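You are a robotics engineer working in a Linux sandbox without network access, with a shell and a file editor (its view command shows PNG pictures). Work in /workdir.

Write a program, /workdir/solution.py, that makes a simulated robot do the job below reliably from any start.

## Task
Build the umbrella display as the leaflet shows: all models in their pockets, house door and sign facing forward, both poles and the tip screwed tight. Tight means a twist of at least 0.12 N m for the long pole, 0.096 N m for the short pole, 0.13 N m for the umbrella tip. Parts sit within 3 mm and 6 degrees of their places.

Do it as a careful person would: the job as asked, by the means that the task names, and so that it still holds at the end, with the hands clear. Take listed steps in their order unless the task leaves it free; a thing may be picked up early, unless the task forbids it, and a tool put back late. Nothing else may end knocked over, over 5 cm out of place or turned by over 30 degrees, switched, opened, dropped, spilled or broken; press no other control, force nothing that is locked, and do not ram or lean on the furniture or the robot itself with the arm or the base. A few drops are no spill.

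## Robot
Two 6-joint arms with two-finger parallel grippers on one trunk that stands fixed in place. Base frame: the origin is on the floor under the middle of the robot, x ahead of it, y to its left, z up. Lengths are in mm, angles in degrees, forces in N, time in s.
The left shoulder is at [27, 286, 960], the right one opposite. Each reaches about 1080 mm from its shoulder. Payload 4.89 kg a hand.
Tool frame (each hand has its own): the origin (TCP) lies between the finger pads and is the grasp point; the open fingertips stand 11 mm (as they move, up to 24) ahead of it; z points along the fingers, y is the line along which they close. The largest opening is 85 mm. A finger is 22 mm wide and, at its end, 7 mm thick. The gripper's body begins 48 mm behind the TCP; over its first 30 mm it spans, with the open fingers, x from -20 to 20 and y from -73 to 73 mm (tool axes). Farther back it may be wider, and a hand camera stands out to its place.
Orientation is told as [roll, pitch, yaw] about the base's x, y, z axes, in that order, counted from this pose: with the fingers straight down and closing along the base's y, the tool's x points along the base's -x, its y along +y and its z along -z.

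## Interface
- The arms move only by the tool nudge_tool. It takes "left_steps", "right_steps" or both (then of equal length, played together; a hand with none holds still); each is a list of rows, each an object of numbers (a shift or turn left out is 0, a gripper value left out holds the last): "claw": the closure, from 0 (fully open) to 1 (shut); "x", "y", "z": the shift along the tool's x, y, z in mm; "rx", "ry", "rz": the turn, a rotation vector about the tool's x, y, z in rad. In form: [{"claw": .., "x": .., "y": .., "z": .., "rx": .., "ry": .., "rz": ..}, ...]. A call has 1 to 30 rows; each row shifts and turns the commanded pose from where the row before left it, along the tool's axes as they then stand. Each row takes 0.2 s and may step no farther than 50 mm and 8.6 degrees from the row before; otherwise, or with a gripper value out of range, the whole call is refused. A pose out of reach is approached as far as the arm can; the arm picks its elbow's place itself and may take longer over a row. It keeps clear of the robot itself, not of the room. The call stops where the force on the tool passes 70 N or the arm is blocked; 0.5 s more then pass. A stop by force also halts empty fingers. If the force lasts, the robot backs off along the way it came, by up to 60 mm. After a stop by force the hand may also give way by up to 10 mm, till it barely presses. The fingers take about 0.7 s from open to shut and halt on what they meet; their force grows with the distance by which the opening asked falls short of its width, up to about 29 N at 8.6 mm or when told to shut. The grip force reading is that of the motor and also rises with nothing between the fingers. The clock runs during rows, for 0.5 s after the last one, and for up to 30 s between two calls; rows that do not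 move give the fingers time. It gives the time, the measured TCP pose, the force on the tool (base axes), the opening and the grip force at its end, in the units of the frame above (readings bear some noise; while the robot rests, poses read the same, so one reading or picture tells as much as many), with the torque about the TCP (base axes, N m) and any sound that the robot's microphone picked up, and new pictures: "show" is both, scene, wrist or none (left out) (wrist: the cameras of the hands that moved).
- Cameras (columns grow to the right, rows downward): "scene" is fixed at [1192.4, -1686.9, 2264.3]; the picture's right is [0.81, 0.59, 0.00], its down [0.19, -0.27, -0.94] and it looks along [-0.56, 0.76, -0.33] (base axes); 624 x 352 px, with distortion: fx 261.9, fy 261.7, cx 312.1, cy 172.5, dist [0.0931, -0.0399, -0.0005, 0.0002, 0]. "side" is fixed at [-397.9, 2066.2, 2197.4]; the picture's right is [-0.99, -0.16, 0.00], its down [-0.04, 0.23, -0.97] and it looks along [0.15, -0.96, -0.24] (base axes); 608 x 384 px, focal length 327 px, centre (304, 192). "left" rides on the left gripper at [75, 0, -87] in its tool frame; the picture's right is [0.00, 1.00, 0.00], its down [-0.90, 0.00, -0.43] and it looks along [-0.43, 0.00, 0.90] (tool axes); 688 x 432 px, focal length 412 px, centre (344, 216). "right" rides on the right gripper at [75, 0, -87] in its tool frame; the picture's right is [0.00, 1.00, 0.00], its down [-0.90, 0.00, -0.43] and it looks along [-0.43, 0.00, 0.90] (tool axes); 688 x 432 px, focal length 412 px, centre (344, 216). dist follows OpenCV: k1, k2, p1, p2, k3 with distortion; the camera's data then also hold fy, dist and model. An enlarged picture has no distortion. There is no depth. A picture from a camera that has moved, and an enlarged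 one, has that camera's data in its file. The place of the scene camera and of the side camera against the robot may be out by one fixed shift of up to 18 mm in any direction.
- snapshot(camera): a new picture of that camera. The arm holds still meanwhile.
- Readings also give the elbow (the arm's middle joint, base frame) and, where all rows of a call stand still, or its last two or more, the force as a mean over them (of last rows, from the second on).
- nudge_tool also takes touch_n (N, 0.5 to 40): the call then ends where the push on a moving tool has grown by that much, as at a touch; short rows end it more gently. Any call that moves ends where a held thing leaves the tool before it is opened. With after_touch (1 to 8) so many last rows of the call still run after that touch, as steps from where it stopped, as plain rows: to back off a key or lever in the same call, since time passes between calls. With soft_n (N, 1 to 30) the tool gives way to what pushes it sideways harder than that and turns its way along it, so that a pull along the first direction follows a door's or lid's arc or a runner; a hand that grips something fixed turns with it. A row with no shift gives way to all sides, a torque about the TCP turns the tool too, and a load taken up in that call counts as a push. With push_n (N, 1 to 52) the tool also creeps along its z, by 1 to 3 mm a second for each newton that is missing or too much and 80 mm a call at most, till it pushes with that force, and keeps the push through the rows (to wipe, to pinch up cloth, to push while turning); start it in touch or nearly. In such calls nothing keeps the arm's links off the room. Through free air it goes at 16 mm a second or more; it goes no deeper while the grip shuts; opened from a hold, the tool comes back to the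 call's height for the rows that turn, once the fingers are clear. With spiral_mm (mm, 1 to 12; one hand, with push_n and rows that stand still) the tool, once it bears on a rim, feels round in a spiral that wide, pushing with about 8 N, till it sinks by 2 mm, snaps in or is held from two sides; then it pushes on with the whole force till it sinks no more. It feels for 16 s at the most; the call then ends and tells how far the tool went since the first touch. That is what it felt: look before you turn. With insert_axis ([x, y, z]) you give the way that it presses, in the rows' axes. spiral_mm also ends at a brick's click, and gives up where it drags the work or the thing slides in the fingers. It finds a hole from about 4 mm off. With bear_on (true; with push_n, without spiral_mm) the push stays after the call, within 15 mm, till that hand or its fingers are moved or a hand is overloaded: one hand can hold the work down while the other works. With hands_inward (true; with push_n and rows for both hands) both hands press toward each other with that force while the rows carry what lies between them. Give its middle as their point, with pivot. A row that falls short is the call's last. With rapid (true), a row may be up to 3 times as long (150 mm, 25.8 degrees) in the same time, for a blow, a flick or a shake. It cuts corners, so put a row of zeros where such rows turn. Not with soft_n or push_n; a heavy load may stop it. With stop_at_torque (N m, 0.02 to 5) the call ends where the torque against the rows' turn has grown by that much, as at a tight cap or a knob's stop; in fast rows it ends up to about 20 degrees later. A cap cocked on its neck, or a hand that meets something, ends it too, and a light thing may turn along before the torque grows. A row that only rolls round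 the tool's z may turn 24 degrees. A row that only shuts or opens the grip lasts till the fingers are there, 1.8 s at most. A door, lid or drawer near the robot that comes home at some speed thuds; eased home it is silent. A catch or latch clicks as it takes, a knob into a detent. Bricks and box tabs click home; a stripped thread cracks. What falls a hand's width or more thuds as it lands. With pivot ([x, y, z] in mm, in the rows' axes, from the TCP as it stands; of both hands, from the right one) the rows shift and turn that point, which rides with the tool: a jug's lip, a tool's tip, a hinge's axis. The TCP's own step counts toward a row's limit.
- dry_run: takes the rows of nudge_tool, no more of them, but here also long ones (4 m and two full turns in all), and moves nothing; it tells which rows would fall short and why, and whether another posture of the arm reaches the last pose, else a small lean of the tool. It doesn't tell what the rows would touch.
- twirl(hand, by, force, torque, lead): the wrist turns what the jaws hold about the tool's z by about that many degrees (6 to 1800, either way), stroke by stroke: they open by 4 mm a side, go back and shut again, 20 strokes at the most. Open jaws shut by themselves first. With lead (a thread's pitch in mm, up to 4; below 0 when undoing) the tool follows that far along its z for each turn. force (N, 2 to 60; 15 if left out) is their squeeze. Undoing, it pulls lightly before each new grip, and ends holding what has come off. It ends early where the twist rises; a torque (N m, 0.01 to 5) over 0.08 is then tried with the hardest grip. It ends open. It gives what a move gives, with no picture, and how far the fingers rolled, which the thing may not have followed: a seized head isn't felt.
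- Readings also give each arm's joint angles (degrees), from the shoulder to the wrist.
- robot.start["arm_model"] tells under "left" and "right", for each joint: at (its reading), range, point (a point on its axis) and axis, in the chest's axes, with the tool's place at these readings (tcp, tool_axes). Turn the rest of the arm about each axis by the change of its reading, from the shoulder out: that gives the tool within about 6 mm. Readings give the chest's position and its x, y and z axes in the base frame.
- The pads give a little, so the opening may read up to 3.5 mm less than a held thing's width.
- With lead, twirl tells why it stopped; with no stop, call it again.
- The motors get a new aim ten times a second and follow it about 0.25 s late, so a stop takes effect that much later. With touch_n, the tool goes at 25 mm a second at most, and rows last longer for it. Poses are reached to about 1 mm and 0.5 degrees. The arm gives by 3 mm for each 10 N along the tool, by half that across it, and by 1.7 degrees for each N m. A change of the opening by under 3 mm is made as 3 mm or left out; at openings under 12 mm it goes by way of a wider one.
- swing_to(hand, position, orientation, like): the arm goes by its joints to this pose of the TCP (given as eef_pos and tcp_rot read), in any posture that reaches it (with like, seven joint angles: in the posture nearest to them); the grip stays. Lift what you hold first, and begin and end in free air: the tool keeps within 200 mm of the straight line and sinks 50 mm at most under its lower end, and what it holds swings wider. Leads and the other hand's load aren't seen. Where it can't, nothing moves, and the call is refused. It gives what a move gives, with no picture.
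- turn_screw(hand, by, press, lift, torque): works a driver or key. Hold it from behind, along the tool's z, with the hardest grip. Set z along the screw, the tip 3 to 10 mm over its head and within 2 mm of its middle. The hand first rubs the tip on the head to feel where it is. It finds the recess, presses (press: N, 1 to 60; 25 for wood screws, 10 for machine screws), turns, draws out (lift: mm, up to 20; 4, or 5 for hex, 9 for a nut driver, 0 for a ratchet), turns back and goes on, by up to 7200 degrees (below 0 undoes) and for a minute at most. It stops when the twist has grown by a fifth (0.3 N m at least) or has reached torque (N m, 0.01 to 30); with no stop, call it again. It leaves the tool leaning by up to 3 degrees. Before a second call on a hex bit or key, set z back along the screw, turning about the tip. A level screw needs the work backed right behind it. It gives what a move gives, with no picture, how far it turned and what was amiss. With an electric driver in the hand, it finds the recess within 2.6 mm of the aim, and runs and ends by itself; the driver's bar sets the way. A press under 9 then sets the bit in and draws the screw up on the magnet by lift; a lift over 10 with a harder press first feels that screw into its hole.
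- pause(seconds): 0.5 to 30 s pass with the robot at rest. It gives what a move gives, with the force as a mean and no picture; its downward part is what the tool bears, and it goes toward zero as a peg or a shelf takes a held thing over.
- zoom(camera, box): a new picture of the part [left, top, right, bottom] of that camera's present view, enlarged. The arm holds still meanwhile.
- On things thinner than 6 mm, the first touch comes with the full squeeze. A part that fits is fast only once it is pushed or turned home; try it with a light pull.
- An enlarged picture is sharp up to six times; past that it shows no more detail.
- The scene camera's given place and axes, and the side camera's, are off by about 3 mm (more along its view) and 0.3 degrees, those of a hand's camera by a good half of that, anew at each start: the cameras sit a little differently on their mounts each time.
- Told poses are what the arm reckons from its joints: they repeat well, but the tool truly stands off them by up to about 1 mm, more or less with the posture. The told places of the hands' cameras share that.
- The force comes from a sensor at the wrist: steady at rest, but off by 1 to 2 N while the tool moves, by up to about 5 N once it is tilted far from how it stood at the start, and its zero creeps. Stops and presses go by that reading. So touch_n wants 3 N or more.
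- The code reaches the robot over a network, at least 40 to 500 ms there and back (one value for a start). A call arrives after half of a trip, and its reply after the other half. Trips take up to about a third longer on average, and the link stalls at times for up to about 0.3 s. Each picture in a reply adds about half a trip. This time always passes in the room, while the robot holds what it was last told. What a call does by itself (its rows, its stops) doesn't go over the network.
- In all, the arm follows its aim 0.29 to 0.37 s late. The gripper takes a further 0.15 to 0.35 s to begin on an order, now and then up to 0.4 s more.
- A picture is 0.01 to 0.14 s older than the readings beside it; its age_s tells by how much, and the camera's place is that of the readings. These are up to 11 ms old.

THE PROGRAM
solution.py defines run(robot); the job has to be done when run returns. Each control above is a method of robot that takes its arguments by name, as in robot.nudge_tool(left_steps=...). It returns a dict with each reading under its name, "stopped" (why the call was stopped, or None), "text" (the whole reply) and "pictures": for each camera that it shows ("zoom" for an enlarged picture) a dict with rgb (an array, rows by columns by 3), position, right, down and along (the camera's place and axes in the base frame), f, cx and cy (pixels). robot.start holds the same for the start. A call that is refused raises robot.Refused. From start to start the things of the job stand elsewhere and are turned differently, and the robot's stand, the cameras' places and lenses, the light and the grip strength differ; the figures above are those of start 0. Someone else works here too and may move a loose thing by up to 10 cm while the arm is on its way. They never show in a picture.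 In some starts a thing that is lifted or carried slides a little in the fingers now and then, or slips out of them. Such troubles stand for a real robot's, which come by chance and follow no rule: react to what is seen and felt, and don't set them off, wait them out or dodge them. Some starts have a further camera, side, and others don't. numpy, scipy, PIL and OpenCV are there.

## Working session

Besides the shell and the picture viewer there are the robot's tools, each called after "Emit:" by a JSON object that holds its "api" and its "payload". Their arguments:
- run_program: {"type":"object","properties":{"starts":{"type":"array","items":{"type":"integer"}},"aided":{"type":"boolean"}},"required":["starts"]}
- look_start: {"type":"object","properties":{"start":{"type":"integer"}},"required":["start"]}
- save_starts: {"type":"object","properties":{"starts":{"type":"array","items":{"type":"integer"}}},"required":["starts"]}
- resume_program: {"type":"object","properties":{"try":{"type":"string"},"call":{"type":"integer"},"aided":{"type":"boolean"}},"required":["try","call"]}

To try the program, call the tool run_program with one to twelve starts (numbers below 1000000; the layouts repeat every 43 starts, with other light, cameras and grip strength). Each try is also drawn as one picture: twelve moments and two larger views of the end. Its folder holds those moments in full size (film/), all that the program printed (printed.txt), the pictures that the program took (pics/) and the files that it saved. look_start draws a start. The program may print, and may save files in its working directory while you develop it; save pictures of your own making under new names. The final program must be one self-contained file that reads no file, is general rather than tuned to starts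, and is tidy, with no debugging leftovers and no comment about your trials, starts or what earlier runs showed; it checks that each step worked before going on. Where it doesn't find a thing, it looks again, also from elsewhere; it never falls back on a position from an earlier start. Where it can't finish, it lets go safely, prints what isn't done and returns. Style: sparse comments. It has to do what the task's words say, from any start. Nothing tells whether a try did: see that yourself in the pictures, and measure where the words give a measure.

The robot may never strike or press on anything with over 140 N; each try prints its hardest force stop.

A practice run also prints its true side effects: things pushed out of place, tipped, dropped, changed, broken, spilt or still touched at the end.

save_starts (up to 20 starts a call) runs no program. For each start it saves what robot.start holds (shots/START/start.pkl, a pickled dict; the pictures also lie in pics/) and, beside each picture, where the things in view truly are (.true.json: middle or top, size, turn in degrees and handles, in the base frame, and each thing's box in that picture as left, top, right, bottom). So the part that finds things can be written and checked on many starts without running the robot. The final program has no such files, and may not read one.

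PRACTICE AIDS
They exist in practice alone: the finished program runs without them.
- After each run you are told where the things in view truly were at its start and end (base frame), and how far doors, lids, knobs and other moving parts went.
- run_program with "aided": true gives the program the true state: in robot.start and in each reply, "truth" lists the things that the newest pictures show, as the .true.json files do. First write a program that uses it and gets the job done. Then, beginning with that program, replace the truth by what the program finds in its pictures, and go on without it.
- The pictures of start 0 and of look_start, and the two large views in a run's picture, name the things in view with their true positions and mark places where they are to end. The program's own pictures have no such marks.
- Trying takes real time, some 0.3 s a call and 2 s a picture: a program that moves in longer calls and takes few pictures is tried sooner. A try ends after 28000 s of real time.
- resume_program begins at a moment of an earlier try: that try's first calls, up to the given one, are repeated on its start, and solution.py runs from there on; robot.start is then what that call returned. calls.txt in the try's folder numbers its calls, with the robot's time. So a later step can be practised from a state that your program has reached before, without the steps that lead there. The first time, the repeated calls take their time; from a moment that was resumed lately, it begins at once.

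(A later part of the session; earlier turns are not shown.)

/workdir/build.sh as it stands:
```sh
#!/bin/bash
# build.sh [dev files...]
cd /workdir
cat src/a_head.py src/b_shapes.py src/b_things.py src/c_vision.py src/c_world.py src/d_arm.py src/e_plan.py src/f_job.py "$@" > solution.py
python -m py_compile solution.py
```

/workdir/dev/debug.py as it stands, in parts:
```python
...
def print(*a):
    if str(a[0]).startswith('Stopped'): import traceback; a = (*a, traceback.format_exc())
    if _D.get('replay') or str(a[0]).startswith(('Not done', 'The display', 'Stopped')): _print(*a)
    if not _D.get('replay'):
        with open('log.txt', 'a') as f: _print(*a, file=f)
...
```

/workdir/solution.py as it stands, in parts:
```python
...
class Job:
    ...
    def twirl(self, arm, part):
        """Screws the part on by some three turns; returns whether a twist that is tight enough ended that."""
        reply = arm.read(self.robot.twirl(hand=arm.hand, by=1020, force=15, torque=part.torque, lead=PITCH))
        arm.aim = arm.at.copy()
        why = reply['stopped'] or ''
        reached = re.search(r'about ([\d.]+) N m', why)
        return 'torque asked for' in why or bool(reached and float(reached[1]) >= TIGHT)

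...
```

Emit:
{"api": "run_program", "payload": {"starts": [215,217,219,222,224,227,230,233,236,239,242,245]}}

```text
start 215: the program ran to its end; ended at 1131 s after 414 calls; force stops 0; side effects: none; picture: runs/055_start215/film.png
truly, at the start (base frame, mm): display house middle [889.0, -81.0, 763.0], turned -31.0 degrees; display boat middle [614.0, -132.0, 755.0], turned -130.0 degrees; display car middle [618.0, 133.0, 755.0], turned 160.0 degrees; display sign middle [587.0, 315.0, 760.0], turned -137.0 degrees; foot ring middle [638.0, -65.0, 745.0], turned -6.0 degrees; umbrella canopy middle [798.0, 382.0, 768.0], turned -161.0 degrees; long pole middle [763.0, -153.0, 789.0], turned -106.0 degrees; short pole middle [777.0, -103.0, 788.0], turned -106.0 degrees; umbrella tip middle [787.0, -215.0, 755.0], turned 27.0 degrees; display base middle [770.0, 105.0, 759.0], turned -90.0 degrees; memory stick middle [725.0, 525.0, 773.0], turned -90.0 degrees; antenna middle [795.0, 525.0, 778.0], turned -90.0 degrees; driving monitor middle [695.0, 580.0, 768.0], turned -90.0 degrees; pole board middle [777.0, -103.0, 753.0], turned -106.0 degrees; plug-in holder middle [760.0, 558.0, 750.0], turned -90.0 degrees
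truly, at the end (base frame, mm): display house middle [802.0, 160.0, 777.0], turned -90.0 degrees; display boat middle [804.0, 54.0, 769.0], turned -90.0 degrees; display car middle [744.0, 106.0, 769.0], turned -90.0 degrees; display sign middle [701.0, 106.0, 774.0], turned -90.0 degrees; umbrella canopy middle [791.0, 106.0, 880.0], turned 90.0 degrees; umbrella tip middle [790.0, 105.0, 923.0], turned 81.0 degrees; driving monitor middle [695.0, 580.0, 768.0], turned -90.0 degrees
The display is built.

start 217: the program ran to its end; ended at 1408 s after 529 calls; force stops 0; side effects: none; picture: runs/055_start217/film.png
truly, at the start (base frame, mm): display house middle [439.0, -112.0, 763.0], turned -123.0 degrees; display boat middle [455.0, -220.0, 755.0], turned -19.0 degrees; display car middle [609.0, 102.0, 755.0], turned -124.0 degrees; display sign middle [667.0, 168.0, 760.0], turned 114.0 degrees; foot ring middle [780.0, 277.0, 745.0], turned 155.0 degrees; umbrella canopy middle [890.0, 93.0, 768.0], turned -123.0 degrees; long pole middle [595.0, -306.0, 789.0], turned -119.0 degrees; short pole middle [621.0, -260.0, 788.0], turned -119.0 degrees; umbrella tip middle [545.0, -211.0, 749.0], turned 147.0 degrees; pole board middle [621.0, -260.0, 753.0], turned -119.0 degrees; display base middle [689.0, -46.0, 759.0], turned -135.0 degrees; leaflet middle [845.0, -300.0, 873.0], turned -139.0 degrees
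truly, at the end (base frame, mm): display house middle [750.0, -30.0, 777.0], turned -135.0 degrees; display boat middle [677.0, -106.0, 769.0], turned -136.0 degrees; display car middle [672.0, -27.0, 769.0], turned -135.0 degrees; display sign middle [641.0, 4.0, 774.0], turned -135.0 degrees; foot ring middle [703.0, -59.0, 765.0], turned 152.0 degrees; umbrella canopy middle [704.0, -59.0, 880.0], turned -136.0 degrees; umbrella tip middle [704.0, -59.0, 923.0], turned 67.0 degrees
boat: stopped in row 7 (left hand): the held thing left the tool; the commanded pose is now the measured one
tip: stopped in row 9 (left hand): the held thing left the tool; the commanded pose is now the measured one
tip: the tip can not be set down as it is held
The display is built.

start 219: the program ran to its end; ended at 1142 s after 392 calls; force stops 0; side effects: none; picture: runs/055_start219/film.png
truly, at the start (base frame, mm): display house middle [853.0, -20.0, 763.0], turned -100.0 degrees; display boat middle [662.0, -37.0, 755.0], turned -19.0 degrees; display car middle [577.0, -69.0, 755.0], turned 93.0 degrees; display sign middle [563.0, 248.0, 760.0], turned -118.0 degrees; foot ring middle [669.0, 424.0, 745.0], turned 114.0 degrees; umbrella canopy middle [794.0, 372.0, 768.0], turned 95.0 degrees; long pole middle [790.0, -112.0, 789.0], turned -90.0 degrees; short pole middle [790.0, -60.0, 788.0], turned -90.0 degrees; umbrella tip middle [889.0, -73.0, 755.0], turned 17.0 degrees; antenna middle [745.0, 575.0, 778.0], turned -90.0 degrees; memory stick middle [675.0, 575.0, 773.0], turned -90.0 degrees; display base middle [720.0, 155.0, 759.0], turned -90.0 degrees; plug-in holder middle [710.0, 608.0, 750.0], turned -90.0 degrees; driving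 monitor middle [710.0, 630.0, 768.0], turned -90.0 degrees; driving monitor middle [775.0, 630.0, 768.0], turned -90.0 degrees; driving monitor middle [645.0, 630.0, 768.0], turned -90.0 degrees
truly, at the end (base frame, mm): display house middle [752.0, 209.0, 777.0], turned -90.0 degrees; display boat middle [754.0, 103.0, 769.0], turned -90.0 degrees; display car middle [694.0, 156.0, 769.0], turned -90.0 degrees; display sign middle [651.0, 156.0, 774.0], turned -90.0 degrees; umbrella canopy middle [740.0, 156.0, 880.0], turned 91.0 degrees; umbrella tip middle [740.0, 155.0, 923.0], turned 11.0 degrees; driving monitor middle [645.0, 630.0, 768.0], turned -90.0 degrees
The display is built.

start 222: the program ran to its end; ended at 1197 s after 437 calls; force stops 0; side effects: none; picture: runs/055_start222/film.png
truly, at the start (base frame, mm): display house middle [595.0, -4.0, 763.0], turned 41.0 degrees; display boat middle [605.0, -138.0, 755.0], turned -146.0 degrees; display car middle [728.0, -72.0, 755.0], turned 113.0 degrees; display sign middle [586.0, 127.0, 760.0], turned 105.0 degrees; foot ring middle [930.0, 186.0, 745.0], turned -43.0 degrees; umbrella canopy middle [771.0, 348.0, 768.0], turned -168.0 degrees; long pole middle [905.0, -174.0, 789.0], turned -60.0 degrees; short pole middle [879.0, -129.0, 788.0], turned -60.0 degrees; umbrella tip middle [791.0, -135.0, 749.0], turned 167.0 degrees; display base middle [770.0, 105.0, 759.0], turned -90.0 degrees; memory stick middle [725.0, 525.0, 773.0], turned -90.0 degrees; antenna middle [795.0, 525.0, 778.0], turned -90.0 degrees; driving monitor middle [695.0, 580.0, 768.0], turned -90.0 degrees; plug-in holder middle [760.0, 558.0, 750.0], turned -90.0 degrees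; driving monitor middle [760.0, 580.0, 768.0], turned -90.0 degrees; leaflet middle [1071.0, 218.0, 873.0], turned -90.0 degrees
truly, at the end (base frame, mm): display house middle [802.0, 160.0, 777.0], turned -90.0 degrees; display boat middle [805.0, 53.0, 769.0], turned -90.0 degrees; display car middle [745.0, 106.0, 769.0], turned -90.0 degrees; display sign middle [701.0, 106.0, 774.0], turned -90.0 degrees; umbrella canopy middle [790.0, 105.0, 879.0], turned 88.0 degrees; umbrella tip middle [790.0, 106.0, 923.0], turned 163.0 degrees; driving monitor middle [695.0, 580.0, 768.0], turned -90.0 degrees
The display is built.

start 224: the program ran to its end; ended at 1192 s after 422 calls; force stops 0; side effects: none; picture: runs/055_start224/film.png
truly, at the start (base frame, mm): display house middle [479.0, 57.0, 763.0], turned 97.0 degrees; display boat middle [499.0, -72.0, 755.0], turned -124.0 degrees; display car middle [605.0, -8.0, 755.0], turned 9.0 degrees; display sign middle [460.0, 257.0, 760.0], turned 70.0 degrees; foot ring middle [506.0, 134.0, 745.0], turned -52.0 degrees; umbrella canopy middle [597.0, 386.0, 768.0], turned -1.0 degrees; long pole middle [773.0, -109.0, 789.0], turned -87.0 degrees; short pole middle [771.0, -57.0, 788.0], turned -87.0 degrees; umbrella tip middle [823.0, 53.0, 749.0], turned 178.0 degrees; memory stick middle [625.0, 575.0, 773.0], turned -90.0 degrees; antenna middle [695.0, 575.0, 778.0], turned -90.0 degrees; display base middle [670.0, 155.0, 759.0], turned -90.0 degrees; driving monitor middle [660.0, 630.0, 768.0], turned -90.0 degrees; driving monitor middle [595.0, 630.0, 768.0], turned -90.0 degrees; plug-in holder middle [660.0, 608.0, 750.0], turned -90.0 degrees; driving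 monitor middle [725.0, 630.0, 768.0], turned -90.0 degrees
truly, at the end (base frame, mm): display house middle [702.0, 210.0, 777.0], turned -90.0 degrees; display car middle [644.0, 155.0, 769.0], turned -90.0 degrees; display sign middle [601.0, 156.0, 774.0], turned -90.0 degrees; umbrella canopy middle [691.0, 156.0, 880.0], turned 91.0 degrees; umbrella tip middle [690.0, 155.0, 923.0], turned -146.0 degrees; driving monitor middle [595.0, 630.0, 768.0], turned -90.0 degrees; driving monitor middle [660.0, 630.0, 768.0], turned -90.0 degrees; plug-in holder middle [660.0, 608.0, 750.0], turned -90.0 degrees
The display is built.

start 227: the program ran to its end; ended at 1252 s after 439 calls; force stops 0; side effects: none; picture: runs/055_start227/film.png
truly, at the start (base frame, mm): display house middle [711.0, -92.0, 763.0], turned 127.0 degrees; display boat middle [598.0, -171.0, 755.0], turned -151.0 degrees; display car middle [592.0, 137.0, 755.0], turned 41.0 degrees; display sign middle [621.0, 314.0, 760.0], turned 29.0 degrees; foot ring middle [612.0, 384.0, 745.0], turned -176.0 degrees; umbrella canopy middle [829.0, 380.0, 768.0], turned -114.0 degrees; long pole middle [874.0, -180.0, 789.0], turned -79.0 degrees; short pole middle [864.0, -129.0, 788.0], turned -79.0 degrees; umbrella tip middle [689.0, 235.0, 749.0], turned -118.0 degrees; display base middle [770.0, 105.0, 759.0], turned -90.0 degrees; memory stick middle [725.0, 525.0, 773.0], turned -90.0 degrees; driving monitor middle [695.0, 580.0, 768.0], turned -90.0 degrees
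truly, at the end (base frame, mm): display house middle [802.0, 159.0, 777.0], turned -90.0 degrees; display boat middle [804.0, 52.0, 769.0], turned -90.0 degrees; display car middle [744.0, 105.0, 769.0], turned -90.0 degrees; display sign middle [700.0, 105.0, 774.0], turned -90.0 degrees; foot ring middle [790.0, 105.0, 765.0], turned 144.0 degrees; umbrella canopy middle [790.0, 105.0, 880.0], turned -90.0 degrees; umbrella tip middle [790.0, 105.0, 923.0], turned 162.0 degrees; driving monitor middle [695.0, 580.0, 768.0], turned -90.0 degrees
The display is built.

start 230: the program ran to its end; ended at 1250 s after 445 calls; force stops 0; side effects: none; picture: runs/055_start230/film.png
truly, at the start (base frame, mm): display house middle [564.0, -248.0, 763.0], turned 129.0 degrees; display boat middle [737.0, -175.0, 755.0], turned 72.0 degrees; display car middle [616.0, -136.0, 755.0], turned 167.0 degrees; display sign middle [575.0, 174.0, 760.0], turned -96.0 degrees; foot ring middle [550.0, 17.0, 745.0], turned 89.0 degrees; umbrella canopy middle [762.0, 235.0, 768.0], turned -82.0 degrees; long pole middle [885.0, -277.0, 789.0], turned -69.0 degrees; umbrella tip middle [736.0, -258.0, 749.0], turned -71.0 degrees; display base middle [720.0, 5.0, 759.0], turned -90.0 degrees
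truly, at the end (base frame, mm): display house middle [752.0, 60.0, 777.0], turned -90.0 degrees; display boat middle [755.0, -47.0, 769.0], turned -90.0 degrees; display car middle [694.0, 5.0, 769.0], turned -90.0 degrees; display sign middle [651.0, 6.0, 774.0], turned -90.0 degrees; foot ring middle [740.0, 5.0, 765.0], turned 48.0 degrees; umbrella canopy middle [741.0, 5.0, 879.0], turned -84.0 degrees; umbrella tip middle [740.0, 5.0, 923.0], turned -163.0 degrees; driving monitor middle [645.0, 480.0, 768.0], turned -90.0 degrees
foot ring: stopped in row 4 (left hand): the held thing left the tool; the commanded pose is now the measured one
The display is built.

start 233: the program ran to its end; ended at 1272 s after 496 calls; force stops 0; side effects: none; picture: runs/055_start233/film.png
truly, at the start (base frame, mm): display house middle [584.0, -248.0, 763.0], turned 171.0 degrees; display boat middle [623.0, -97.0, 755.0], turned 156.0 degrees; display car middle [709.0, -193.0, 755.0], turned 94.0 degrees; display sign middle [600.0, 130.0, 760.0], turned 123.0 degrees; foot ring middle [602.0, 295.0, 745.0], turned 53.0 degrees; umbrella canopy middle [781.0, 272.0, 768.0], turned -82.0 degrees; long pole middle [819.0, -261.0, 789.0], turned -92.0 degrees; short pole middle [821.0, -209.0, 788.0], turned -92.0 degrees; umbrella tip middle [715.0, -318.0, 755.0], turned -170.0 degrees; display base middle [770.0, 5.0, 759.0], turned -90.0 degrees; memory stick middle [725.0, 425.0, 773.0], turned -90.0 degrees
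truly, at the end (base frame, mm): display house middle [802.0, 59.0, 777.0], turned -90.0 degrees; display boat middle [804.0, -47.0, 769.0], turned -90.0 degrees; display car middle [744.0, 6.0, 769.0], turned -90.0 degrees; display sign middle [701.0, 6.0, 774.0], turned -90.0 degrees; umbrella canopy middle [790.0, 6.0, 880.0], turned -91.0 degrees; umbrella tip middle [790.0, 6.0, 923.0], turned -165.0 degrees
The display is built.

start 236: the program ran to its end; ended at 1318 s after 460 calls; force stops 0; side effects: none; picture: runs/055_start236/film.png
truly, at the start (base frame, mm): display house middle [542.0, -74.0, 763.0], turned -175.0 degrees; display boat middle [524.0, -160.0, 755.0], turned -161.0 degrees; display car middle [643.0, -184.0, 755.0], turned -41.0 degrees; display sign middle [526.0, 206.0, 760.0], turned 120.0 degrees; foot ring middle [503.0, 65.0, 745.0], turned 59.0 degrees; umbrella canopy middle [836.0, 276.0, 768.0], turned 79.0 degrees; long pole middle [792.0, -268.0, 789.0], turned -93.0 degrees; short pole middle [795.0, -216.0, 788.0], turned -93.0 degrees; umbrella tip middle [816.0, 18.0, 749.0], turned -138.0 degrees; memory stick middle [625.0, 425.0, 773.0], turned -90.0 degrees; antenna middle [695.0, 425.0, 778.0], turned -90.0 degrees; display base middle [670.0, 5.0, 759.0], turned -90.0 degrees; driving monitor middle [595.0, 480.0, 768.0], turned -90.0 degrees; pole board middle [795.0, -216.0, 753.0], turned -93.0 degrees; plug-in holder middle [660.0, 458.0, 750.0], turned -90.0 degrees; driving monitor middle [660.0, 480.0, 768.0], turned -90.0 degrees
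truly, at the end (base frame, mm): display house middle [702.0, 59.0, 777.0], turned -90.0 degrees; display car middle [644.0, 5.0, 769.0], turned -90.0 degrees; display sign middle [601.0, 5.0, 774.0], turned -90.0 degrees; umbrella canopy middle [690.0, 5.0, 880.0], turned 91.0 degrees; umbrella tip middle [690.0, 5.0, 923.0], turned -50.0 degrees; driving monitor middle [595.0, 480.0, 768.0], turned -90.0 degrees; driving monitor middle [660.0, 480.0, 768.0], turned -90.0 degrees
foot ring: stopped in row 4 (left hand): the held thing left the tool; the commanded pose is now the measured one
The display is built.

start 239: the program ran to its end; ended at 1389 s after 474 calls; force stops 0; side effects: none; picture: runs/055_start239/film.png
truly, at the start (base frame, mm): display house middle [867.0, -48.0, 763.0], turned 12.0 degrees; display boat middle [603.0, -175.0, 755.0], turned -168.0 degrees; display car middle [601.0, 141.0, 755.0], turned -143.0 degrees; display sign middle [626.0, 408.0, 760.0], turned 19.0 degrees; foot ring middle [664.0, -115.0, 745.0], turned 134.0 degrees; umbrella canopy middle [832.0, 384.0, 768.0], turned 0.0 degrees; long pole middle [751.0, -158.0, 789.0], turned -77.0 degrees; short pole middle [739.0, -107.0, 788.0], turned -77.0 degrees; umbrella tip middle [698.0, -96.0, 749.0], turned -8.0 degrees; display base middle [770.0, 105.0, 759.0], turned -90.0 degrees; pole board middle [739.0, -107.0, 753.0], turned -77.0 degrees; leaflet middle [1051.0, 59.0, 873.0], turned -90.0 degrees; plug-in holder middle [760.0, 558.0, 750.0], turned -90.0 degrees; driving monitor middle [695.0, 580.0, 768.0], turned -90.0 degrees; driving monitor middle [760.0, 580.0, 768.0], turned -90.0 degrees; driving monitor middle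 [825.0, 580.0, 768.0], turned -90.0 degrees
truly, at the end (base frame, mm): display house middle [802.0, 159.0, 777.0], turned -90.0 degrees; display boat middle [804.0, 53.0, 769.0], turned -90.0 degrees; display car middle [744.0, 105.0, 769.0], turned -90.0 degrees; display sign middle [701.0, 105.0, 774.0], turned -90.0 degrees; foot ring middle [790.0, 105.0, 765.0], turned 163.0 degrees; umbrella canopy middle [790.0, 106.0, 880.0], turned -90.0 degrees; umbrella tip middle [790.0, 105.0, 923.0], turned 28.0 degrees; driving monitor middle [695.0, 580.0, 768.0], turned -90.0 degrees
foot ring: stopped in row 4 (left hand): the held thing left the tool; the commanded pose is now the measured one
canopy: stopped in row 5 (left hand): the held thing left the tool; the commanded pose is now the measured one
canopy: stopped in row 5 (left hand): the held thing left the tool; the commanded pose is now the measured one
tip: stopped in row 4 (left hand): the held thing left the tool; the commanded pose is now the measured one
The display is built.

start 242: the program ran to its end; ended at 1226 s after 425 calls; force stops 0; side effects: none; picture: runs/055_start242/film.png
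truly, at the start (base frame, mm): display house middle [680.0, -148.0, 763.0], turned 93.0 degrees; display boat middle [570.0, -128.0, 755.0], turned -62.0 degrees; display car middle [522.0, 28.0, 755.0], turned -40.0 degrees; display sign middle [568.0, 369.0, 760.0], turned 141.0 degrees; umbrella canopy middle [796.0, 309.0, 768.0], turned -75.0 degrees; long pole middle [764.0, -223.0, 789.0], turned -90.0 degrees; short pole middle [764.0, -171.0, 788.0], turned -90.0 degrees; umbrella tip middle [799.0, -133.0, 751.0], turned 33.0 degrees; antenna middle [745.0, 475.0, 778.0], turned -90.0 degrees; memory stick middle [675.0, 475.0, 773.0], turned -90.0 degrees; driving monitor middle [710.0, 530.0, 768.0], turned -90.0 degrees; plug-in holder middle [710.0, 508.0, 750.0], turned -90.0 degrees; driving monitor middle [775.0, 530.0, 768.0], turned -90.0 degrees; driving monitor middle [645.0, 530.0, 768.0], turned -90.0 degrees; pole board middle [764.0, -171.0, 753.0], turned -90.0 degrees; display base middle [720.0, 55.0, 759.0], turned -90.0 degrees
truly, at the end (base frame, mm): display house middle [752.0, 109.0, 777.0], turned -90.0 degrees; display boat middle [754.0, 4.0, 769.0], turned -90.0 degrees; display car middle [694.0, 56.0, 769.0], turned -90.0 degrees; display sign middle [651.0, 56.0, 774.0], turned -90.0 degrees; umbrella canopy middle [740.0, 56.0, 880.0], turned -90.0 degrees; long pole middle [740.0, 55.0, 809.0], turned -56.0 degrees; umbrella tip middle [740.0, 55.0, 923.0], turned 173.0 degrees; driving monitor middle [645.0, 530.0, 768.0], turned -90.0 degrees
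The display is built.

start 245: the program ran to its end; ended at 1228 s after 420 calls; force stops 0; side effects: none; picture: runs/055_start245/film.png
truly, at the start (base frame, mm): display house middle [914.0, 169.0, 763.0], turned -147.0 degrees; display boat middle [715.0, -14.0, 755.0], turned -96.0 degrees; display car middle [736.0, -71.0, 755.0], turned -7.0 degrees; display sign middle [625.0, 370.0, 760.0], turned -113.0 degrees; foot ring middle [612.0, 218.0, 745.0], turned -145.0 degrees; umbrella canopy middle [815.0, 390.0, 768.0], turned 27.0 degrees; long pole middle [832.0, -133.0, 789.0], turned -91.0 degrees; short pole middle [833.0, -81.0, 788.0], turned -91.0 degrees; umbrella tip middle [562.0, 35.0, 749.0], turned -71.0 degrees; pole board middle [833.0, -81.0, 753.0], turned -91.0 degrees; display base middle [770.0, 155.0, 759.0], turned -90.0 degrees; memory stick middle [725.0, 575.0, 773.0], turned -90.0 degrees; antenna middle [795.0, 575.0, 778.0], turned -90.0 degrees; driving monitor middle [695.0, 630.0, 768.0], turned -90.0 degrees; plug-in holder middle [760.0, 608.0, 750.0], turned -90.0 degrees; driving monitor middle [760.0, 630.0, 768.0], turned -90.0 degrees
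truly, at the end (base frame, mm): display house middle [803.0, 209.0, 777.0], turned -90.0 degrees; display boat middle [805.0, 103.0, 769.0], turned -90.0 degrees; display car middle [745.0, 155.0, 769.0], turned -90.0 degrees; display sign middle [701.0, 155.0, 774.0], turned -90.0 degrees; umbrella canopy middle [790.0, 155.0, 879.0], turned -89.0 degrees; long pole middle [790.0, 155.0, 809.0], turned -40.0 degrees; umbrella tip middle [790.0, 155.0, 923.0], turned 154.0 degrees; driving monitor middle [695.0, 630.0, 768.0], turned -90.0 degrees
The display is built.
```

```bash
cd /workdir; files=""; for s in 224 236 230; do files="$files $(ls runs/055_start$s/pics/*_{left,right}.png 2>/dev/null | sort | tail -3 | tr '\n' ' ')"; done; python mont.py /tmp/m1.png 3 0.7 $files; grep -n -B12 -A22 twirl runs/055_start230/calls.txt | tail -42 | awk '{printf "%s; ", $0}'; cat dev/x_sq.py | head -40; grep -n -A28 "def square_up" src_031/f_job.py
```

```text
337-337 919.9 s nudge_tool; 338-338 920.0 s snapshot; 339-339 924.5 s nudge_tool; 340-340 924.6 s snapshot; 341-341 929.1 s nudge_tool; 342-342 929.2 s snapshot; 343-343 934.8 s nudge_tool; 344-344 934.9 s snapshot; 345-345 940.7 s nudge_tool; 346-346 940.8 s snapshot; 347-347 945.5 s nudge_tool; 348-348 945.6 s snapshot; --; 417-417 1088.2 s nudge_tool; 418-418 1088.3 s snapshot; 419-419 1091.7 s nudge_tool; 420-420 1094.4 s nudge_tool; 421-421 1094.5 s snapshot; 422-422 1095.8 s nudge_tool; 423-423 1099.0 s nudge_tool; 424-424 1100.1 s nudge_tool; 425-425 1101.3 s nudge_tool; 426-426 1102.5 s nudge_tool; 427-427 1103.6 s nudge_tool; 428-428 1105.2 s nudge_tool; 429:429 1168.8 s twirl; 430:430 1215.6 s twirl; 431-431 1216.8 s nudge_tool; 432-432 1218.7 s nudge_tool; 433-433 1221.4 s nudge_tool; 434-434 1223.2 s nudge_tool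; 435-435 1223.2 s snapshot; 436-436 1228.3 s nudge_tool; 437-437 1228.4 s snapshot; 438-438 1233.1 s nudge_tool; 439-439 1233.2 s snapshot; 440-440 1237.6 s nudge_tool; 441-441 1237.7 s snapshot; 442-442 1241.2 s nudge_tool; 443-443 1241.3 s snapshot; 444-444 1244.9 s nudge_tool; 445-445 1250.0 s nudge_tool; 

def _yaws(): return [(n[-6:], _D['truth'][n]['yaw']) for n in ('display base', 'long pole', 'short pole', 'umbrella canopy', 'umbrella tip') if n in _D['truth']]
_wrap(Job, 'square_up', lambda j, r, p: _p('SQUARE', r, 'est spin %.1f' % heading(inv(j.base.pose @ p.seat) @ p.pose), _yaws()))
_wrap(Job, 'review', lambda j, r, p: _p('REVIEW', _yaws()))
_nudge = Arm.nudge
def _nudge2(self, rows, **o):
    r = _nudge(self, rows, **o)
    if 'stop_at_torque' in o or _D.get('nxt'): _p('  TURN', r['stopped'], r[self.hand + '_wrist_torque'], r[self.hand + '_tcp_rot'])
    return r
Arm.nudge = _nudge2
_wrap(Job, 'grip_in_place', lambda j, r, p: p.wide and _p('  GRIPPED', r.width, heading(r.at), r.force))
```

View /tmp/m1.png

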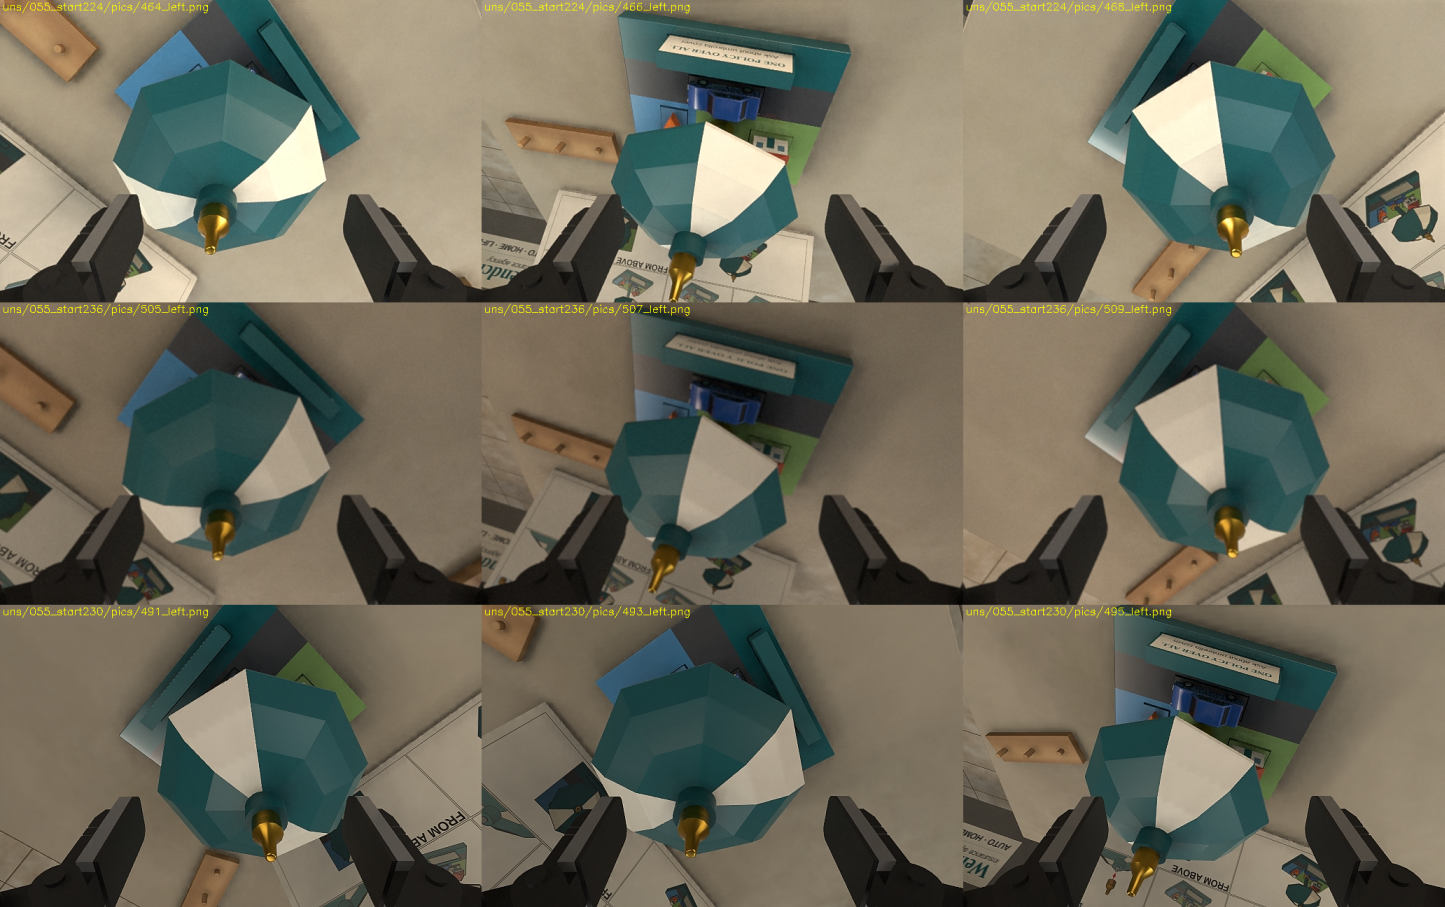

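```bash
cd /workdir && cat > dev/e_tip7.py <<'EOF'
import math
import numpy as np
NAMES = ('long pole', 'short pole', 'umbrella canopy', 'umbrella tip')
def run(robot):
    def yaws():
        t = {}
        for cam in ('right', 'scene', 'left'):
            t.update({x['name']: x['yaw'] for x in robot.snapshot(camera=cam)['truth']})
            if all(n in t for n in NAMES): break
        return [t.get(n) for n in NAMES]
    robot.swing_to(hand='right', position=[560, -290, 1000], orientation=[90, 0, 0])
    robot.swing_to(hand='right', position=[680, -250, 870], orientation=[90, 0, 0])
    print(robot.start['stopped'], robot.start.get('fingers rolled'), yaws())
    r = robot.twirl(hand='left', by=1020, force=15, torque=0.185, lead=1.25)
    print(r['fingers rolled'], r['strokes'], r['stopped'], yaws(), r['left_joint angles'])
    zero = np.mean([robot.nudge_tool(left_steps=[{}])['left_wrist_torque'][2] for _ in range(6)])
    robot.nudge_tool(left_steps=[{'claw': 1.0}])
    out = []
    for i in range(8):
        r = robot.nudge_tool(left_steps=[{'rz': math.radians(2)}])
        out.append('%.2f %s' % (r['left_wrist_torque'][2] - zero, [int(y or 0) for y in yaws()]))
    print(' | '.join(out))
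EOF
cp dev/e_tip7.py solution.py
```

```text
(no output)
```

Emit:
{"api": "resume_program", "payload": {"try": "055_start230", "call": 429, "aided": true}}

```text
start 230: the program ran to its end; ended at 1237 s after 28 calls; force stops 0; side effects: ud tip is still touched; picture: runs/056_start230/film.png
truly, at the start (base frame, mm): display house middle [564.0, -248.0, 763.0], turned 129.0 degrees; display boat middle [737.0, -175.0, 755.0], turned 72.0 degrees; display car middle [616.0, -136.0, 755.0], turned 167.0 degrees; display sign middle [575.0, 174.0, 760.0], turned -96.0 degrees; foot ring middle [550.0, 17.0, 745.0], turned 89.0 degrees; umbrella canopy middle [762.0, 235.0, 768.0], turned -82.0 degrees; long pole middle [885.0, -277.0, 789.0], turned -69.0 degrees; umbrella tip middle [736.0, -258.0, 749.0], turned -71.0 degrees; display base middle [720.0, 5.0, 759.0], turned -90.0 degrees
truly, at the end (base frame, mm): display house middle [752.0, 60.0, 777.0], turned -90.0 degrees; display boat middle [755.0, -47.0, 769.0], turned -90.0 degrees; display car middle [694.0, 5.0, 769.0], turned -90.0 degrees; display sign middle [651.0, 6.0, 774.0], turned -90.0 degrees; foot ring middle [740.0, 5.0, 765.0], turned 48.0 degrees; umbrella canopy middle [741.0, 5.0, 879.0], turned -92.0 degrees; long pole middle [740.0, 5.0, 809.0], turned -67.0 degrees; short pole middle [740.0, 5.0, 879.0], turned -63.0 degrees; umbrella tip middle [740.0, 5.0, 923.0], turned -174.0 degrees; display base middle [720.0, 5.0, 759.0], turned -90.0 degrees; pole board middle [866.0, -229.0, 753.0], turned -69.0 degrees; leaflet middle [979.0, 97.0, 873.0], turned -93.0 degrees; antenna middle [745.0, 425.0, 778.0], turned -90.0 degrees
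None 1020.0 [-65.0, -60.0, -88.0, -97.0]
429.0 5 the twist at the wrist rose to the torque asked for [-65.0, -56.0, -84.0, -162.0] [21.5, 44.9, 0.0, 57.3, 102.5, 89.3, -28.1]
0.15 [-65, -57, -85, -164] | 0.14 [-65, -59, -87, -165] | 0.19 [-65, -60, -89, -167] | 0.20 [-65, -61, -90, -168] | 0.28 [-66, -62, -90, -169] | 0.29 [-66, -62, -91, -171] | 0.28 [-67, -63, -91, -173] | 0.26 [-67, -63, -92, -174]
```

```bash
cd /workdir; ./build.sh; cat src/d_arm.py; grep -n -A22 "^def refine" src/c_world.py; grep -n "^GOOD\|^LEANING\|^HOVER" src/*.py; grep -n -A32 "^def placing" src/e_plan.py
```

```text
# ---------------------------------------------------------------- arms

UPPER_ARM, FOREARM, SIDE_STEP, WRIST_LINK, HAND_LENGTH = 425.0, 392.2, 133.5, 100.0, 242.0
FELL_SHORT = 'the arm fell short'


class Arm:
    def __init__(self, robot, hand):
        self.robot, self.hand = robot, hand
        self.side = 1 if hand == 'left' else -1
        self.root = np.add(robot.start['chest position'], robot.start['arm_model'][hand]['point'][0])
        self.read(robot.start)
        self.aim = self.at.copy()
        self.lens_fix = np.eye(4)
        self.table_colour, self.calibrated = None, False
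        self.load = self.hold = self.hold_view = self.lay = None
        self.grip_width = 0

    def read(self, reply):
        rot = Rotation.from_euler('xyz', reply[self.hand + '_tcp_rot'], degrees=True).as_matrix()
        self.at = pose(reply[self.hand + '_eef_pos'], rot) @ DOWN
        self.width = reply[self.hand + '_grip_width']
        self.force = np.array(reply[self.hand + '_wrist_force'], float)
        return reply

    def joints(self, T, roll_limit=2.9):
        """Azimuth, shoulder, elbow, wrist pitch, wrist lean and roll for a tool pose; None out of reach."""
        z = T[:3, 2]
        w = T[:3, 3] - HAND_LENGTH * z - self.root
        radius = math.hypot(w[0], w[1])
        if radius < 230:
            return None
        azimuth = math.atan2(w[1], w[0]) + self.side * math.asin(SIDE_STEP / radius)
        out = np.array([math.cos(azimuth), math.sin(azimuth), 0])
        lean = math.asin(np.clip(z[1] * out[0] - z[0] * out[1], -1, 1))
        pitch = math.atan2(-z @ out, -z[2])
        link = out * math.cos(pitch) - UP * math.sin(pitch)
        w = w - WRIST_LINK * link
        far, high = w @ out, w[2]
        c = (far ** 2 + high ** 2 - UPPER_ARM ** 2 - FOREARM ** 2) / (2 * UPPER_ARM * FOREARM)
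        if not -0.8 < c < 0.95 or abs(lean) > 1.1 or not -1.75 < pitch < 1.1:
            return None
        elbow = math.acos(c)
        shoulder = math.atan2(far, high) - math.atan2(FOREARM * math.sin(elbow), UPPER_ARM + FOREARM * c)
        roll = math.atan2(-T[:3, 1] @ link, -T[:3, 0] @ link)
        return np.array([azimuth, shoulder, elbow, pitch, lean, roll]) if abs(roll) < roll_limit else None

    def chain(self, q):
        """Frames at the elbow, the two wrist joints and the TCP."""
        azimuth, shoulder, elbow, pitch, lean, roll = np.degrees(q)
        A = pose(self.root) @ turn('z', azimuth) @ turn('y', shoulder) @ shift(z=UPPER_ARM) @ turn('y', elbow)
        B = A @ shift(0, -self.side * SIDE_STEP, FOREARM) @ turn('y', pitch - shoulder - elbow)
        C = B @ shift(WRIST_LINK) @ turn('x', lean) @ turn('z', roll) @ DOWN
        return A, B, C, C @ shift(z=HAND_LENGTH)

    def links(self, q):
        """Points along the middle of the upper arm, the forearm and the wrist."""
        A, B, C, _ = self.chain(q)
        shoulder = pose(self.root, A[:3, :3])
        upper = apply(shoulder, (0, -self.side * SIDE_STEP, 0)) + np.outer((0.6, 0.8, 1), A[:3, 3] - self.root)
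        forearm = apply(A, [(0, 0, FOREARM * k) for k in (0, 0.25, 0.5, 0.75, 1)])
        return np.vstack([upper, forearm, B[:3, 3], apply(C, [(0, 0, 0), (0, 0, 45)])])

    def arc(self, A, B, step):
        """Poses on the way from A to B by the joints, which never winds the wrist past its stop."""
        qa, qb = self.joints(A, 4), self.joints(B, 4)
        if qa is None or qb is None:
            return None
        probe = [self.chain(qa + (qb - qa) * i / 6)[3] for i in range(7)]
        n = max(1, *(math.ceil(6.3 * max(gap(a, b) / step, angle(a, b) / 7.5)) for a, b in zip(probe, probe[1:])))
        return [self.chain(qa + (qb - qa) * i / n)[3] for i in range(1, n)] + [B]

    def nudge(self, rows, **options):
        return self.read(self.robot.nudge_tool(**{self.hand + '_steps': rows}, **options))

    def resync(self):
        """Takes up the commanded pose again after a move that ended elsewhere."""
        self.aim = pose(self.at[:3, 3], (self.aim if angle(self.at, self.aim) < 0.8 else self.at)[:3, :3])

    def follow(self, way, rest=1, **options):
        """Runs through the poses; returns why it was stopped, or None."""
        poses = []
        for T in way:
            poses += between(poses[-1] if poses else self.aim, T, 48, 8.4)
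        poses += [poses[-1]] * rest
        for i in range(0, len(poses), 30):
            rows, start = [], self.aim
            for T in poses[i:i + 30]:
                rows.append(dict(zip(('x', 'y', 'z', 'rx', 'ry', 'rz'), map(float, untwist(inv(self.aim) @ T)))))
                self.aim = T
            stopped = self.nudge(rows, **options)['stopped']
            if gap(self.at, self.aim) > 5 + gap(start, self.aim) / 60 or angle(self.at, self.aim) > 2.5:
                stopped = stopped or FELL_SHORT
            if stopped or gap(self.at, self.aim) > 2 and gap(start, self.aim) > 20:
                self.resync()
            if stopped:
                return stopped
        return None

    def line(self, T, step=25, **options):
        return self.follow(between(self.aim, T, step), **options)

    def toward(self, T, step=25, **options):
        """Moves by what still parts the measured pose from T."""
        return self.line(T @ inv(self.at) @ self.aim, step, **options)

    def settle(self, T, point=(0, 0, 0)):
        """Brings a point that rides with the tool as near to its place under T as the arm's coarse steps allow."""
        for tolerance in (0.3, 0.3, 0.4, 0.5, 0.6, 0.7):
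            miss, turned = apply(T, point) - apply(self.at, point), angle(self.at, T) > 0.55
            if norm(miss[:2]) < tolerance and abs(miss[2]) < 0.7 and not turned:
                return
            gain = 1 if norm(miss) > 2 else 0.7
            stopped = self.toward(T, 5) if turned else self.line(pose(miss * gain) @ self.aim, 5)
            if stopped:
                raise Trouble(stopped)

    def downward(self):
        return [float(v) for v in -self.at[2, :3]]

    def press(self, force, spiral):
        """Pushes straight down, feeling round for the way in."""
        self.nudge([{}] * 3, push_n=force, spiral_mm=spiral, insert_axis=self.downward())
        self.resync()

    def grip(self, width):
        self.nudge([{'claw': float(np.clip(1 - width / 85, 0, 1))}])
120:def refine(thing, T, views, others, spread=RESTING):
121-    """The pose near T that fits best, and its agreement."""
122-    centre = apply(T, thing.model.centre)
123-    views = [v for v in views if v.inside(v.project(centre), -thing.model.radius * v.scale(centre) / 2)]
124-    if not views:
125-        return 0, T
126-    start = levelled(thing, T)
127-    reaches = (14, 8, 4, 2, 1, 0.6) if thing.model.radius > 100 else (6, 3, 1.5, 0.8, 0.6)
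128-    T = align(views, [(thing.model, start)], others, pose(centre), spread, reaches) @ start
129-    if not thing.period:
130-        T = T @ turn('z', -heading(inv(start) @ T))
131-    if thing.two_faced and facing(thing, T, views, others) < -5:
132-        T = T @ turn('z', 180)
133-    score, shown = agreement(views, thing.model, T, others)
134-    corners = apply(T, thing.model.corners)
135-    if (support(corners, others) - corners[:, 2]).max() > 7.5:
136-        return 0, T
137-    on_top = 1.2 + (corners[:, 2].min() - TABLE) / 10
138-    return score * np.minimum([shown / 0.5, on_top, 0.3 + 3.5 * novelty(views, thing.model, T, others)], 1).prod(), T
139-
140-
141-def search(thing, views, others, hints=(), rests=(np.eye(4),), spread=RESTING):
142-    """The best agreement and pose of the thing anywhere in the views, lying in one of these ways."""
src/c_world.py:5:GOOD = 0.45  # agreement at which a thing counts as seen
src/e_plan.py:7:HOVER, DRAG = 45, 20
61:def placing(arm, room, part, hold, width, goals, roll=0):
62-    """The cheapest of the goal poses for a part held like this, with its cost."""
63-    options, best = [], (math.inf, None)
64-    for goal in goals:
65-        T = goal @ inv(hold)
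66-        q = arm.joints(T) if -T[2, 2] > 0.2 else None
67-        if q is not None and arm.joints(shift(z=part.entry + 30) @ T) is not None:
68-            options.append(((lean_of(T) / 30) ** 2 + strain(q) + abs(q[5] - roll) / 8, T, goal))
69-    for cost, T, goal in sorted(options, key=lambda o: o[0]):
70-        if cost >= best[0]:
71-            break
72-        cost += CROWDING.get(elbow_room(arm, room, T, width, min(width + 6, 85)), math.inf)
73-        if cost < best[0]:
74-            best = cost, goal
75-    return best
76-
77-
78-def plan_move(arms, room, part, T, goals):
79-    """The cheapest way for one hand to take the part at T and set it down at one of the goals."""
80-    best, fitting, placings = None, {}, {}
81-    for cost, grip, lying, pick in sorted(takes(part, T), key=lambda t: t[0]):
82-        if best and cost >= best.cost:
83-            break
84-        hold = inv(pick) @ lying
85-        key = (hold.round(2) + 0.0).tobytes()
86-        for arm in arms:
87-            q = arm.joints(pick)
88-            if q is not None and key not in fitting:
89-                fitting[key] = fits(part, hold, grip.width)
90-            if q is None or not fitting[key]:
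91-                continue
92-            if (arm, key) not in placings:
93-                placings[arm, key] = placing(arm, room, part, hold, grip.width, goals)
```

```bash
cd /workdir && cat dev/debug.py | head -70; cat dev/x_yaw.py; grep -n -A50 "^def align" src/c_vision.py
```

```text
# ================= DEBUG (dev builds only)
import time as _time, pickle as _pickle, os as _os
np.set_printoptions(precision=2, suppress=True, linewidth=200)
_D = dict(n=0, truth={}, job=None, clock=0, calls=0)
_NAME = {'base': 'display base', 'house': 'display house', 'boat': 'display boat', 'sign': 'display sign', 'car': 'display car', 'canopy': 'umbrella canopy', 'tip': 'umbrella tip'}
_print = print
def print(*a):
    if str(a[0]).startswith('Stopped'): import traceback; a = (*a, traceback.format_exc())
    if _D.get('replay') or str(a[0]).startswith(('Not done', 'The display', 'Stopped')): _print(*a)
    if not _D.get('replay'):
        with open('log.txt', 'a') as f: _print(*a, file=f)
def _p(*a): print('[%3d]' % _D['calls'], *a)
def _tw(T): return np.r_[T[:3, 3], np.degrees(untwist(T)[3:])].round(2)
def _err(t):
    x = _D['truth'].get(_NAME.get(t.name, t.name))
    if not x or t.pose is None: return ''
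    return 'err %s yaw %.0f tilt %.0f/%s' % ((apply(t.pose, t.model.centre) - x['centre']).round(1), (heading(t.pose) - x['yaw'] + t.period / 2) % t.period - t.period / 2 if t.period else 0, lean_of(t.pose), x['tilt'])
def _rec(k, kw, out):
    if _D.get('replay'): return
    o = dict(out); o['pictures'] = {c: {a: b for a, b in p.items() if a != 'rgb'} for c, p in out.get('pictures', {}).items()}
    with open('replies.pkl', 'ab') as f: _pickle.dump((k, kw, o), f)
class _Robot:
    def __init__(s, r): s.r = r; s.start = r.start; s.Refused = r.Refused
    def __getattr__(s, k):
        def f(**kw):
            out = getattr(s.r, k)(**kw); _D['calls'] += 1; _D['clock'] = out.get('clock', _D['clock'])
            for t in out.get('truth', []): _D['truth'][t['name']] = t
            _rec(k, kw, out)
            if k == 'twirl' or 'push_n' in kw: _p('   ', k, {a: b for a, b in kw.items() if 'steps' not in a and a != 'insert_axis'}, 'TIGHT' if 'torque asked' in out['text'] else '', [(a, out[a]) for a in out if 'rolled' in a or 'went' in a], out.get('left_eef_pos'))
            elif out.get('stopped') and 'as much as was asked' not in out['stopped']: _p('    stopped:', out['stopped'][:150], out.get('left_eef_pos'), out.get('left_wrist_force'))
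            for a in out:
                if 'sound' in a or 'heard' in a: _p('    sound', out[a])
            return out
        return f
def _wrap(cls, name, after=None, before=None):
    f = getattr(cls, name)
    def g(self, *a, **k):
        if before: before(self, *a, **k)
        r = f(self, *a, **k)
        if after: after(self, r, *a, **k)
        return r
    setattr(cls, name, g)
def _overlay(job, view, *a):
    _D['job'] = job; _D['view'] = view
    im = view.rgb[:, :, ::-1].copy(); sc = job.scene()
    for i, own in enumerate(sc):
        if own[0] in (job.leaflet.model, job.neighbour.model): continue
        p = outline(view, [own], sc[:i] + sc[i + 1:])[0]
        if len(p): im[view.index(view.project(p))] = (255, 0, 255)
    cv2.imwrite('o%03d.jpg' % _D['calls'], im[::-1, ::-1])
_wrap(Job, 'look', lambda j, v, *a: _overlay(j, v))
_wrap(Job, 'survey', lambda j, r: _p('survey', [(t.name, _err(t) if t.pose is not None else None) for t in j.kit if t.pose is None or norm(apply(t.pose, t.model.centre) - _D['truth'].get(_NAME.get(t.name, t.name), dict(centre=apply(t.pose, t.model.centre)))['centre']) > 8]))
_wrap(Job, 'calibrate', lambda j, r, arm: _p('calibrated', arm.hand, _tw(arm.lens_fix), _tw(j.base.pose)))
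_wrap(Job, 'find', lambda j, r, t, v, least: j.table_top is not None and _p('  find%d' % len(v), '%.2f' % r, v[-1].arm.hand[0], None if t.pose is None else t.pose[:3, 3].round(1), 'off', None if t.pose is None else np.round(j.offset(t, t.pose), 1), _err(t)))
_wrap(Job, 'take', lambda j, r, p, pl, *a: _p('  took', p.name, 'width', pl.arm.width), lambda j, p, pl, *a: _p('  plan', p.name, pl.arm.hand, 'cost %.1f' % pl.cost, 'grip', pl.grip.axis, pl.grip.width, 'open', pl.opening, 'lean %.0f/%.0f' % (lean_of(pl.pick), lean_of(pl.goal @ inv(pl.lying) @ pl.pick)), 'goal', pl.goal[:3, 3]))
def _hold(j, r, arm):
    v = _D['view']; _overlay(j, v); x = _D['truth'].get(_NAME.get(arm.load.name, arm.load.name))
    err = apply(inv(v.tool), [apply(v.tool @ arm.hold, arm.load.model.centre), x['centre']]) if x else np.zeros((2, 3))
    _p('  hold', 'stayed %.2f' % stayed(_D['ref'], v, arm.load.model, _D['hold']), 'same %.1f' % (arm.hold - _D['hold'])[1, 3] if arm.hold_view is _D['ref'] else _tw(arm.hold @ inv(_D['hold']))[3:].round(1).tolist() + [round(gap(arm.hold, _D['hold']), 1)], 'q %.2f' % agreement([v], arm.load.model, v.tool @ arm.hold, j.scene(arm.load))[0], 'est-true', (err[0] - err[1]).round(1), 'tilt %.0f/%s' % (lean_of(v.tool @ arm.hold), x and x['tilt']), 'off', _tw(inv(j.base.pose @ arm.load.seat) @ arm.at @ arm.hold)[:3].round(1))
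    _D['holds'].append((_D['refcall'] if _D['ref'] is _D.get('ref0') else _D['refcall'], _D['calls'], arm.load.name, _D['hold'], arm.hold, [(t.name, t.pose) for t in j.things if t.pose is not None]))
    if arm.hold_view is not _D['ref']: _D['refcall'] = _D['calls']
    if not _D.get('replay'): _pickle.dump(_D['holds'], open('holds.pkl', 'wb'))
_D['holds'] = []
_wrap(Job, 'check_hold', _hold, lambda j, arm: _D.update(hold=arm.hold, ref=arm.hold_view))
_wrap(Job, 'fit_hold', lambda j, r, arm, view, *a: view is arm.hold_view and _D.update(refcall=_D['calls']))
_wrap(Job, 'install', lambda j, r, p: _p('INSTALLED' if r else 'FAILED', p.name, 'cpu %.0f' % _time.process_time()), lambda j, p: _p('==', p.name))
_wrap(Job, 'drag', None, lambda j, p: _p('  DRAG', p.name))
_wrap(Job, 'sink', lambda j, r, arm, part, short, free: _p('  sink', 'in' if r else 'MISS', '%.1f' % short()))


def _yaws(job):
    t = {}
    for cam in ('scene', 'left'):
        t.update({x['name']: x['yaw'] for x in job.robot.snapshot(camera=cam).get('truth', [])})
    return [t.get(n) for n in ('display base', 'long pole', 'short pole', 'umbrella canopy', 'umbrella tip')]
_wrap(Job, 'screw', lambda j, r, p: _p('AFTER', p.name, _yaws(j)), lambda j, p: _p('BEFORE', p.name, _yaws(j)))
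143:def align(views, own, others, frame, spread, reaches=(4, 2, 1, 0.6), arm=None):
144-    """The rigid move that lays own on its edges in the views; spread is its likely size along and about
145-    the axes of frame (mm, degrees). With arm, the mounting of that arm's camera is solved for as well."""
146-    stiffness = 1 / np.r_[spread[:3], np.radians(spread[3:]), [2.5] * 3, [0.006] * 3] ** 2
147-    state = np.r_[np.zeros(6), untwist(arm.lens_fix) if arm else np.zeros(6)]
148-    move = np.eye(4)
149-    for reach in reaches:
150-        traces = [trace(view, [(model, move @ T) for model, T in own], others, reach) for view in views]
151-        traces = [(view, apply(inv(move), points), normals, target, clear * np.where(distinct, 1, 0.5 * (reach <= 2)))
152-                  for view, (points, normals, target, clear, distinct) in zip(views, traces) if len(points) > 8]
153-        for _ in range(4):
154-            H, g = np.diag(stiffness), -stiffness * state
155-            for view, points, normals, target, weight in traces:
156-                world = apply(move, points)
157-                p = apply(inv(view.lens), world)
158-                size = p[:, 2] / view.f
159-                error = (target - (view.project(world) * normals).sum(1)) * size
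160-                across = np.column_stack([normals, -(normals * p[:, :2]).sum(1) / p[:, 2]])
161-                local = across @ view.lens[:3, :3].T @ frame[:3, :3]
162-                lever = apply(inv(frame), world) - state[:3]
163-                J = np.hstack([local, np.cross(lever, local), -across, -np.cross(p, across)])
164-                J[:, 6:] *= view.arm is arm
165-                w = weight / (1 + (error / np.maximum(reach / 3, 0.5 * size)) ** 2) ** 2
166-                w = w / (0.2 ** 2 + (0.4 * size) ** 2) * min(1, 60 / len(w))
167-                H, g = H + J.T @ (w[:, None] * J), g + J.T @ (w * error)
168-            state = state + np.linalg.solve(H, g)
169-            move = frame @ twist(state[:6]) @ inv(frame)
170-            if arm:
171-                arm.lens_fix = twist(state[6:])
172-    return move
173-
174-
175-def window(view, model, T, cells):
176-    """A square grid of pixels round the model."""
177-    centre = apply(T, model.centre)
178-    step = 2.3 * model.radius * view.scale(centre) / cells
179-    grid = np.dstack(np.meshgrid(*[np.arange(cells) - (cells - 1) / 2] * 2)).reshape(-1, 2)
180-    return view.project(centre) + grid * step, step
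181-
182-
183-def agreement(views, model, T, others):
184-    """How well the views bear out the model at T, from 0 to 1, and how many views' worth of it they show."""
185-    colour, found, sought, shown = np.zeros((2, len(PAINTS))), 0.0, 1e-6, 0.0
186-    for view in views:
187-        pixels, _ = window(view, model, T, 56)
188-        whole = (cast(view.lens[:3, 3], view.rays(pixels), [(model, T)])[2] == 0).sum()
189-        pixels = pixels[view.inside(pixels)]
190-        _, paint, owner = view.cast(pixels, [(model, T)] + others)
191-        pixels, paint = pixels[owner == 0], paint[owner == 0]
192-        if len(pixels) < 0.15 * whole + 1:
193-            continue
```

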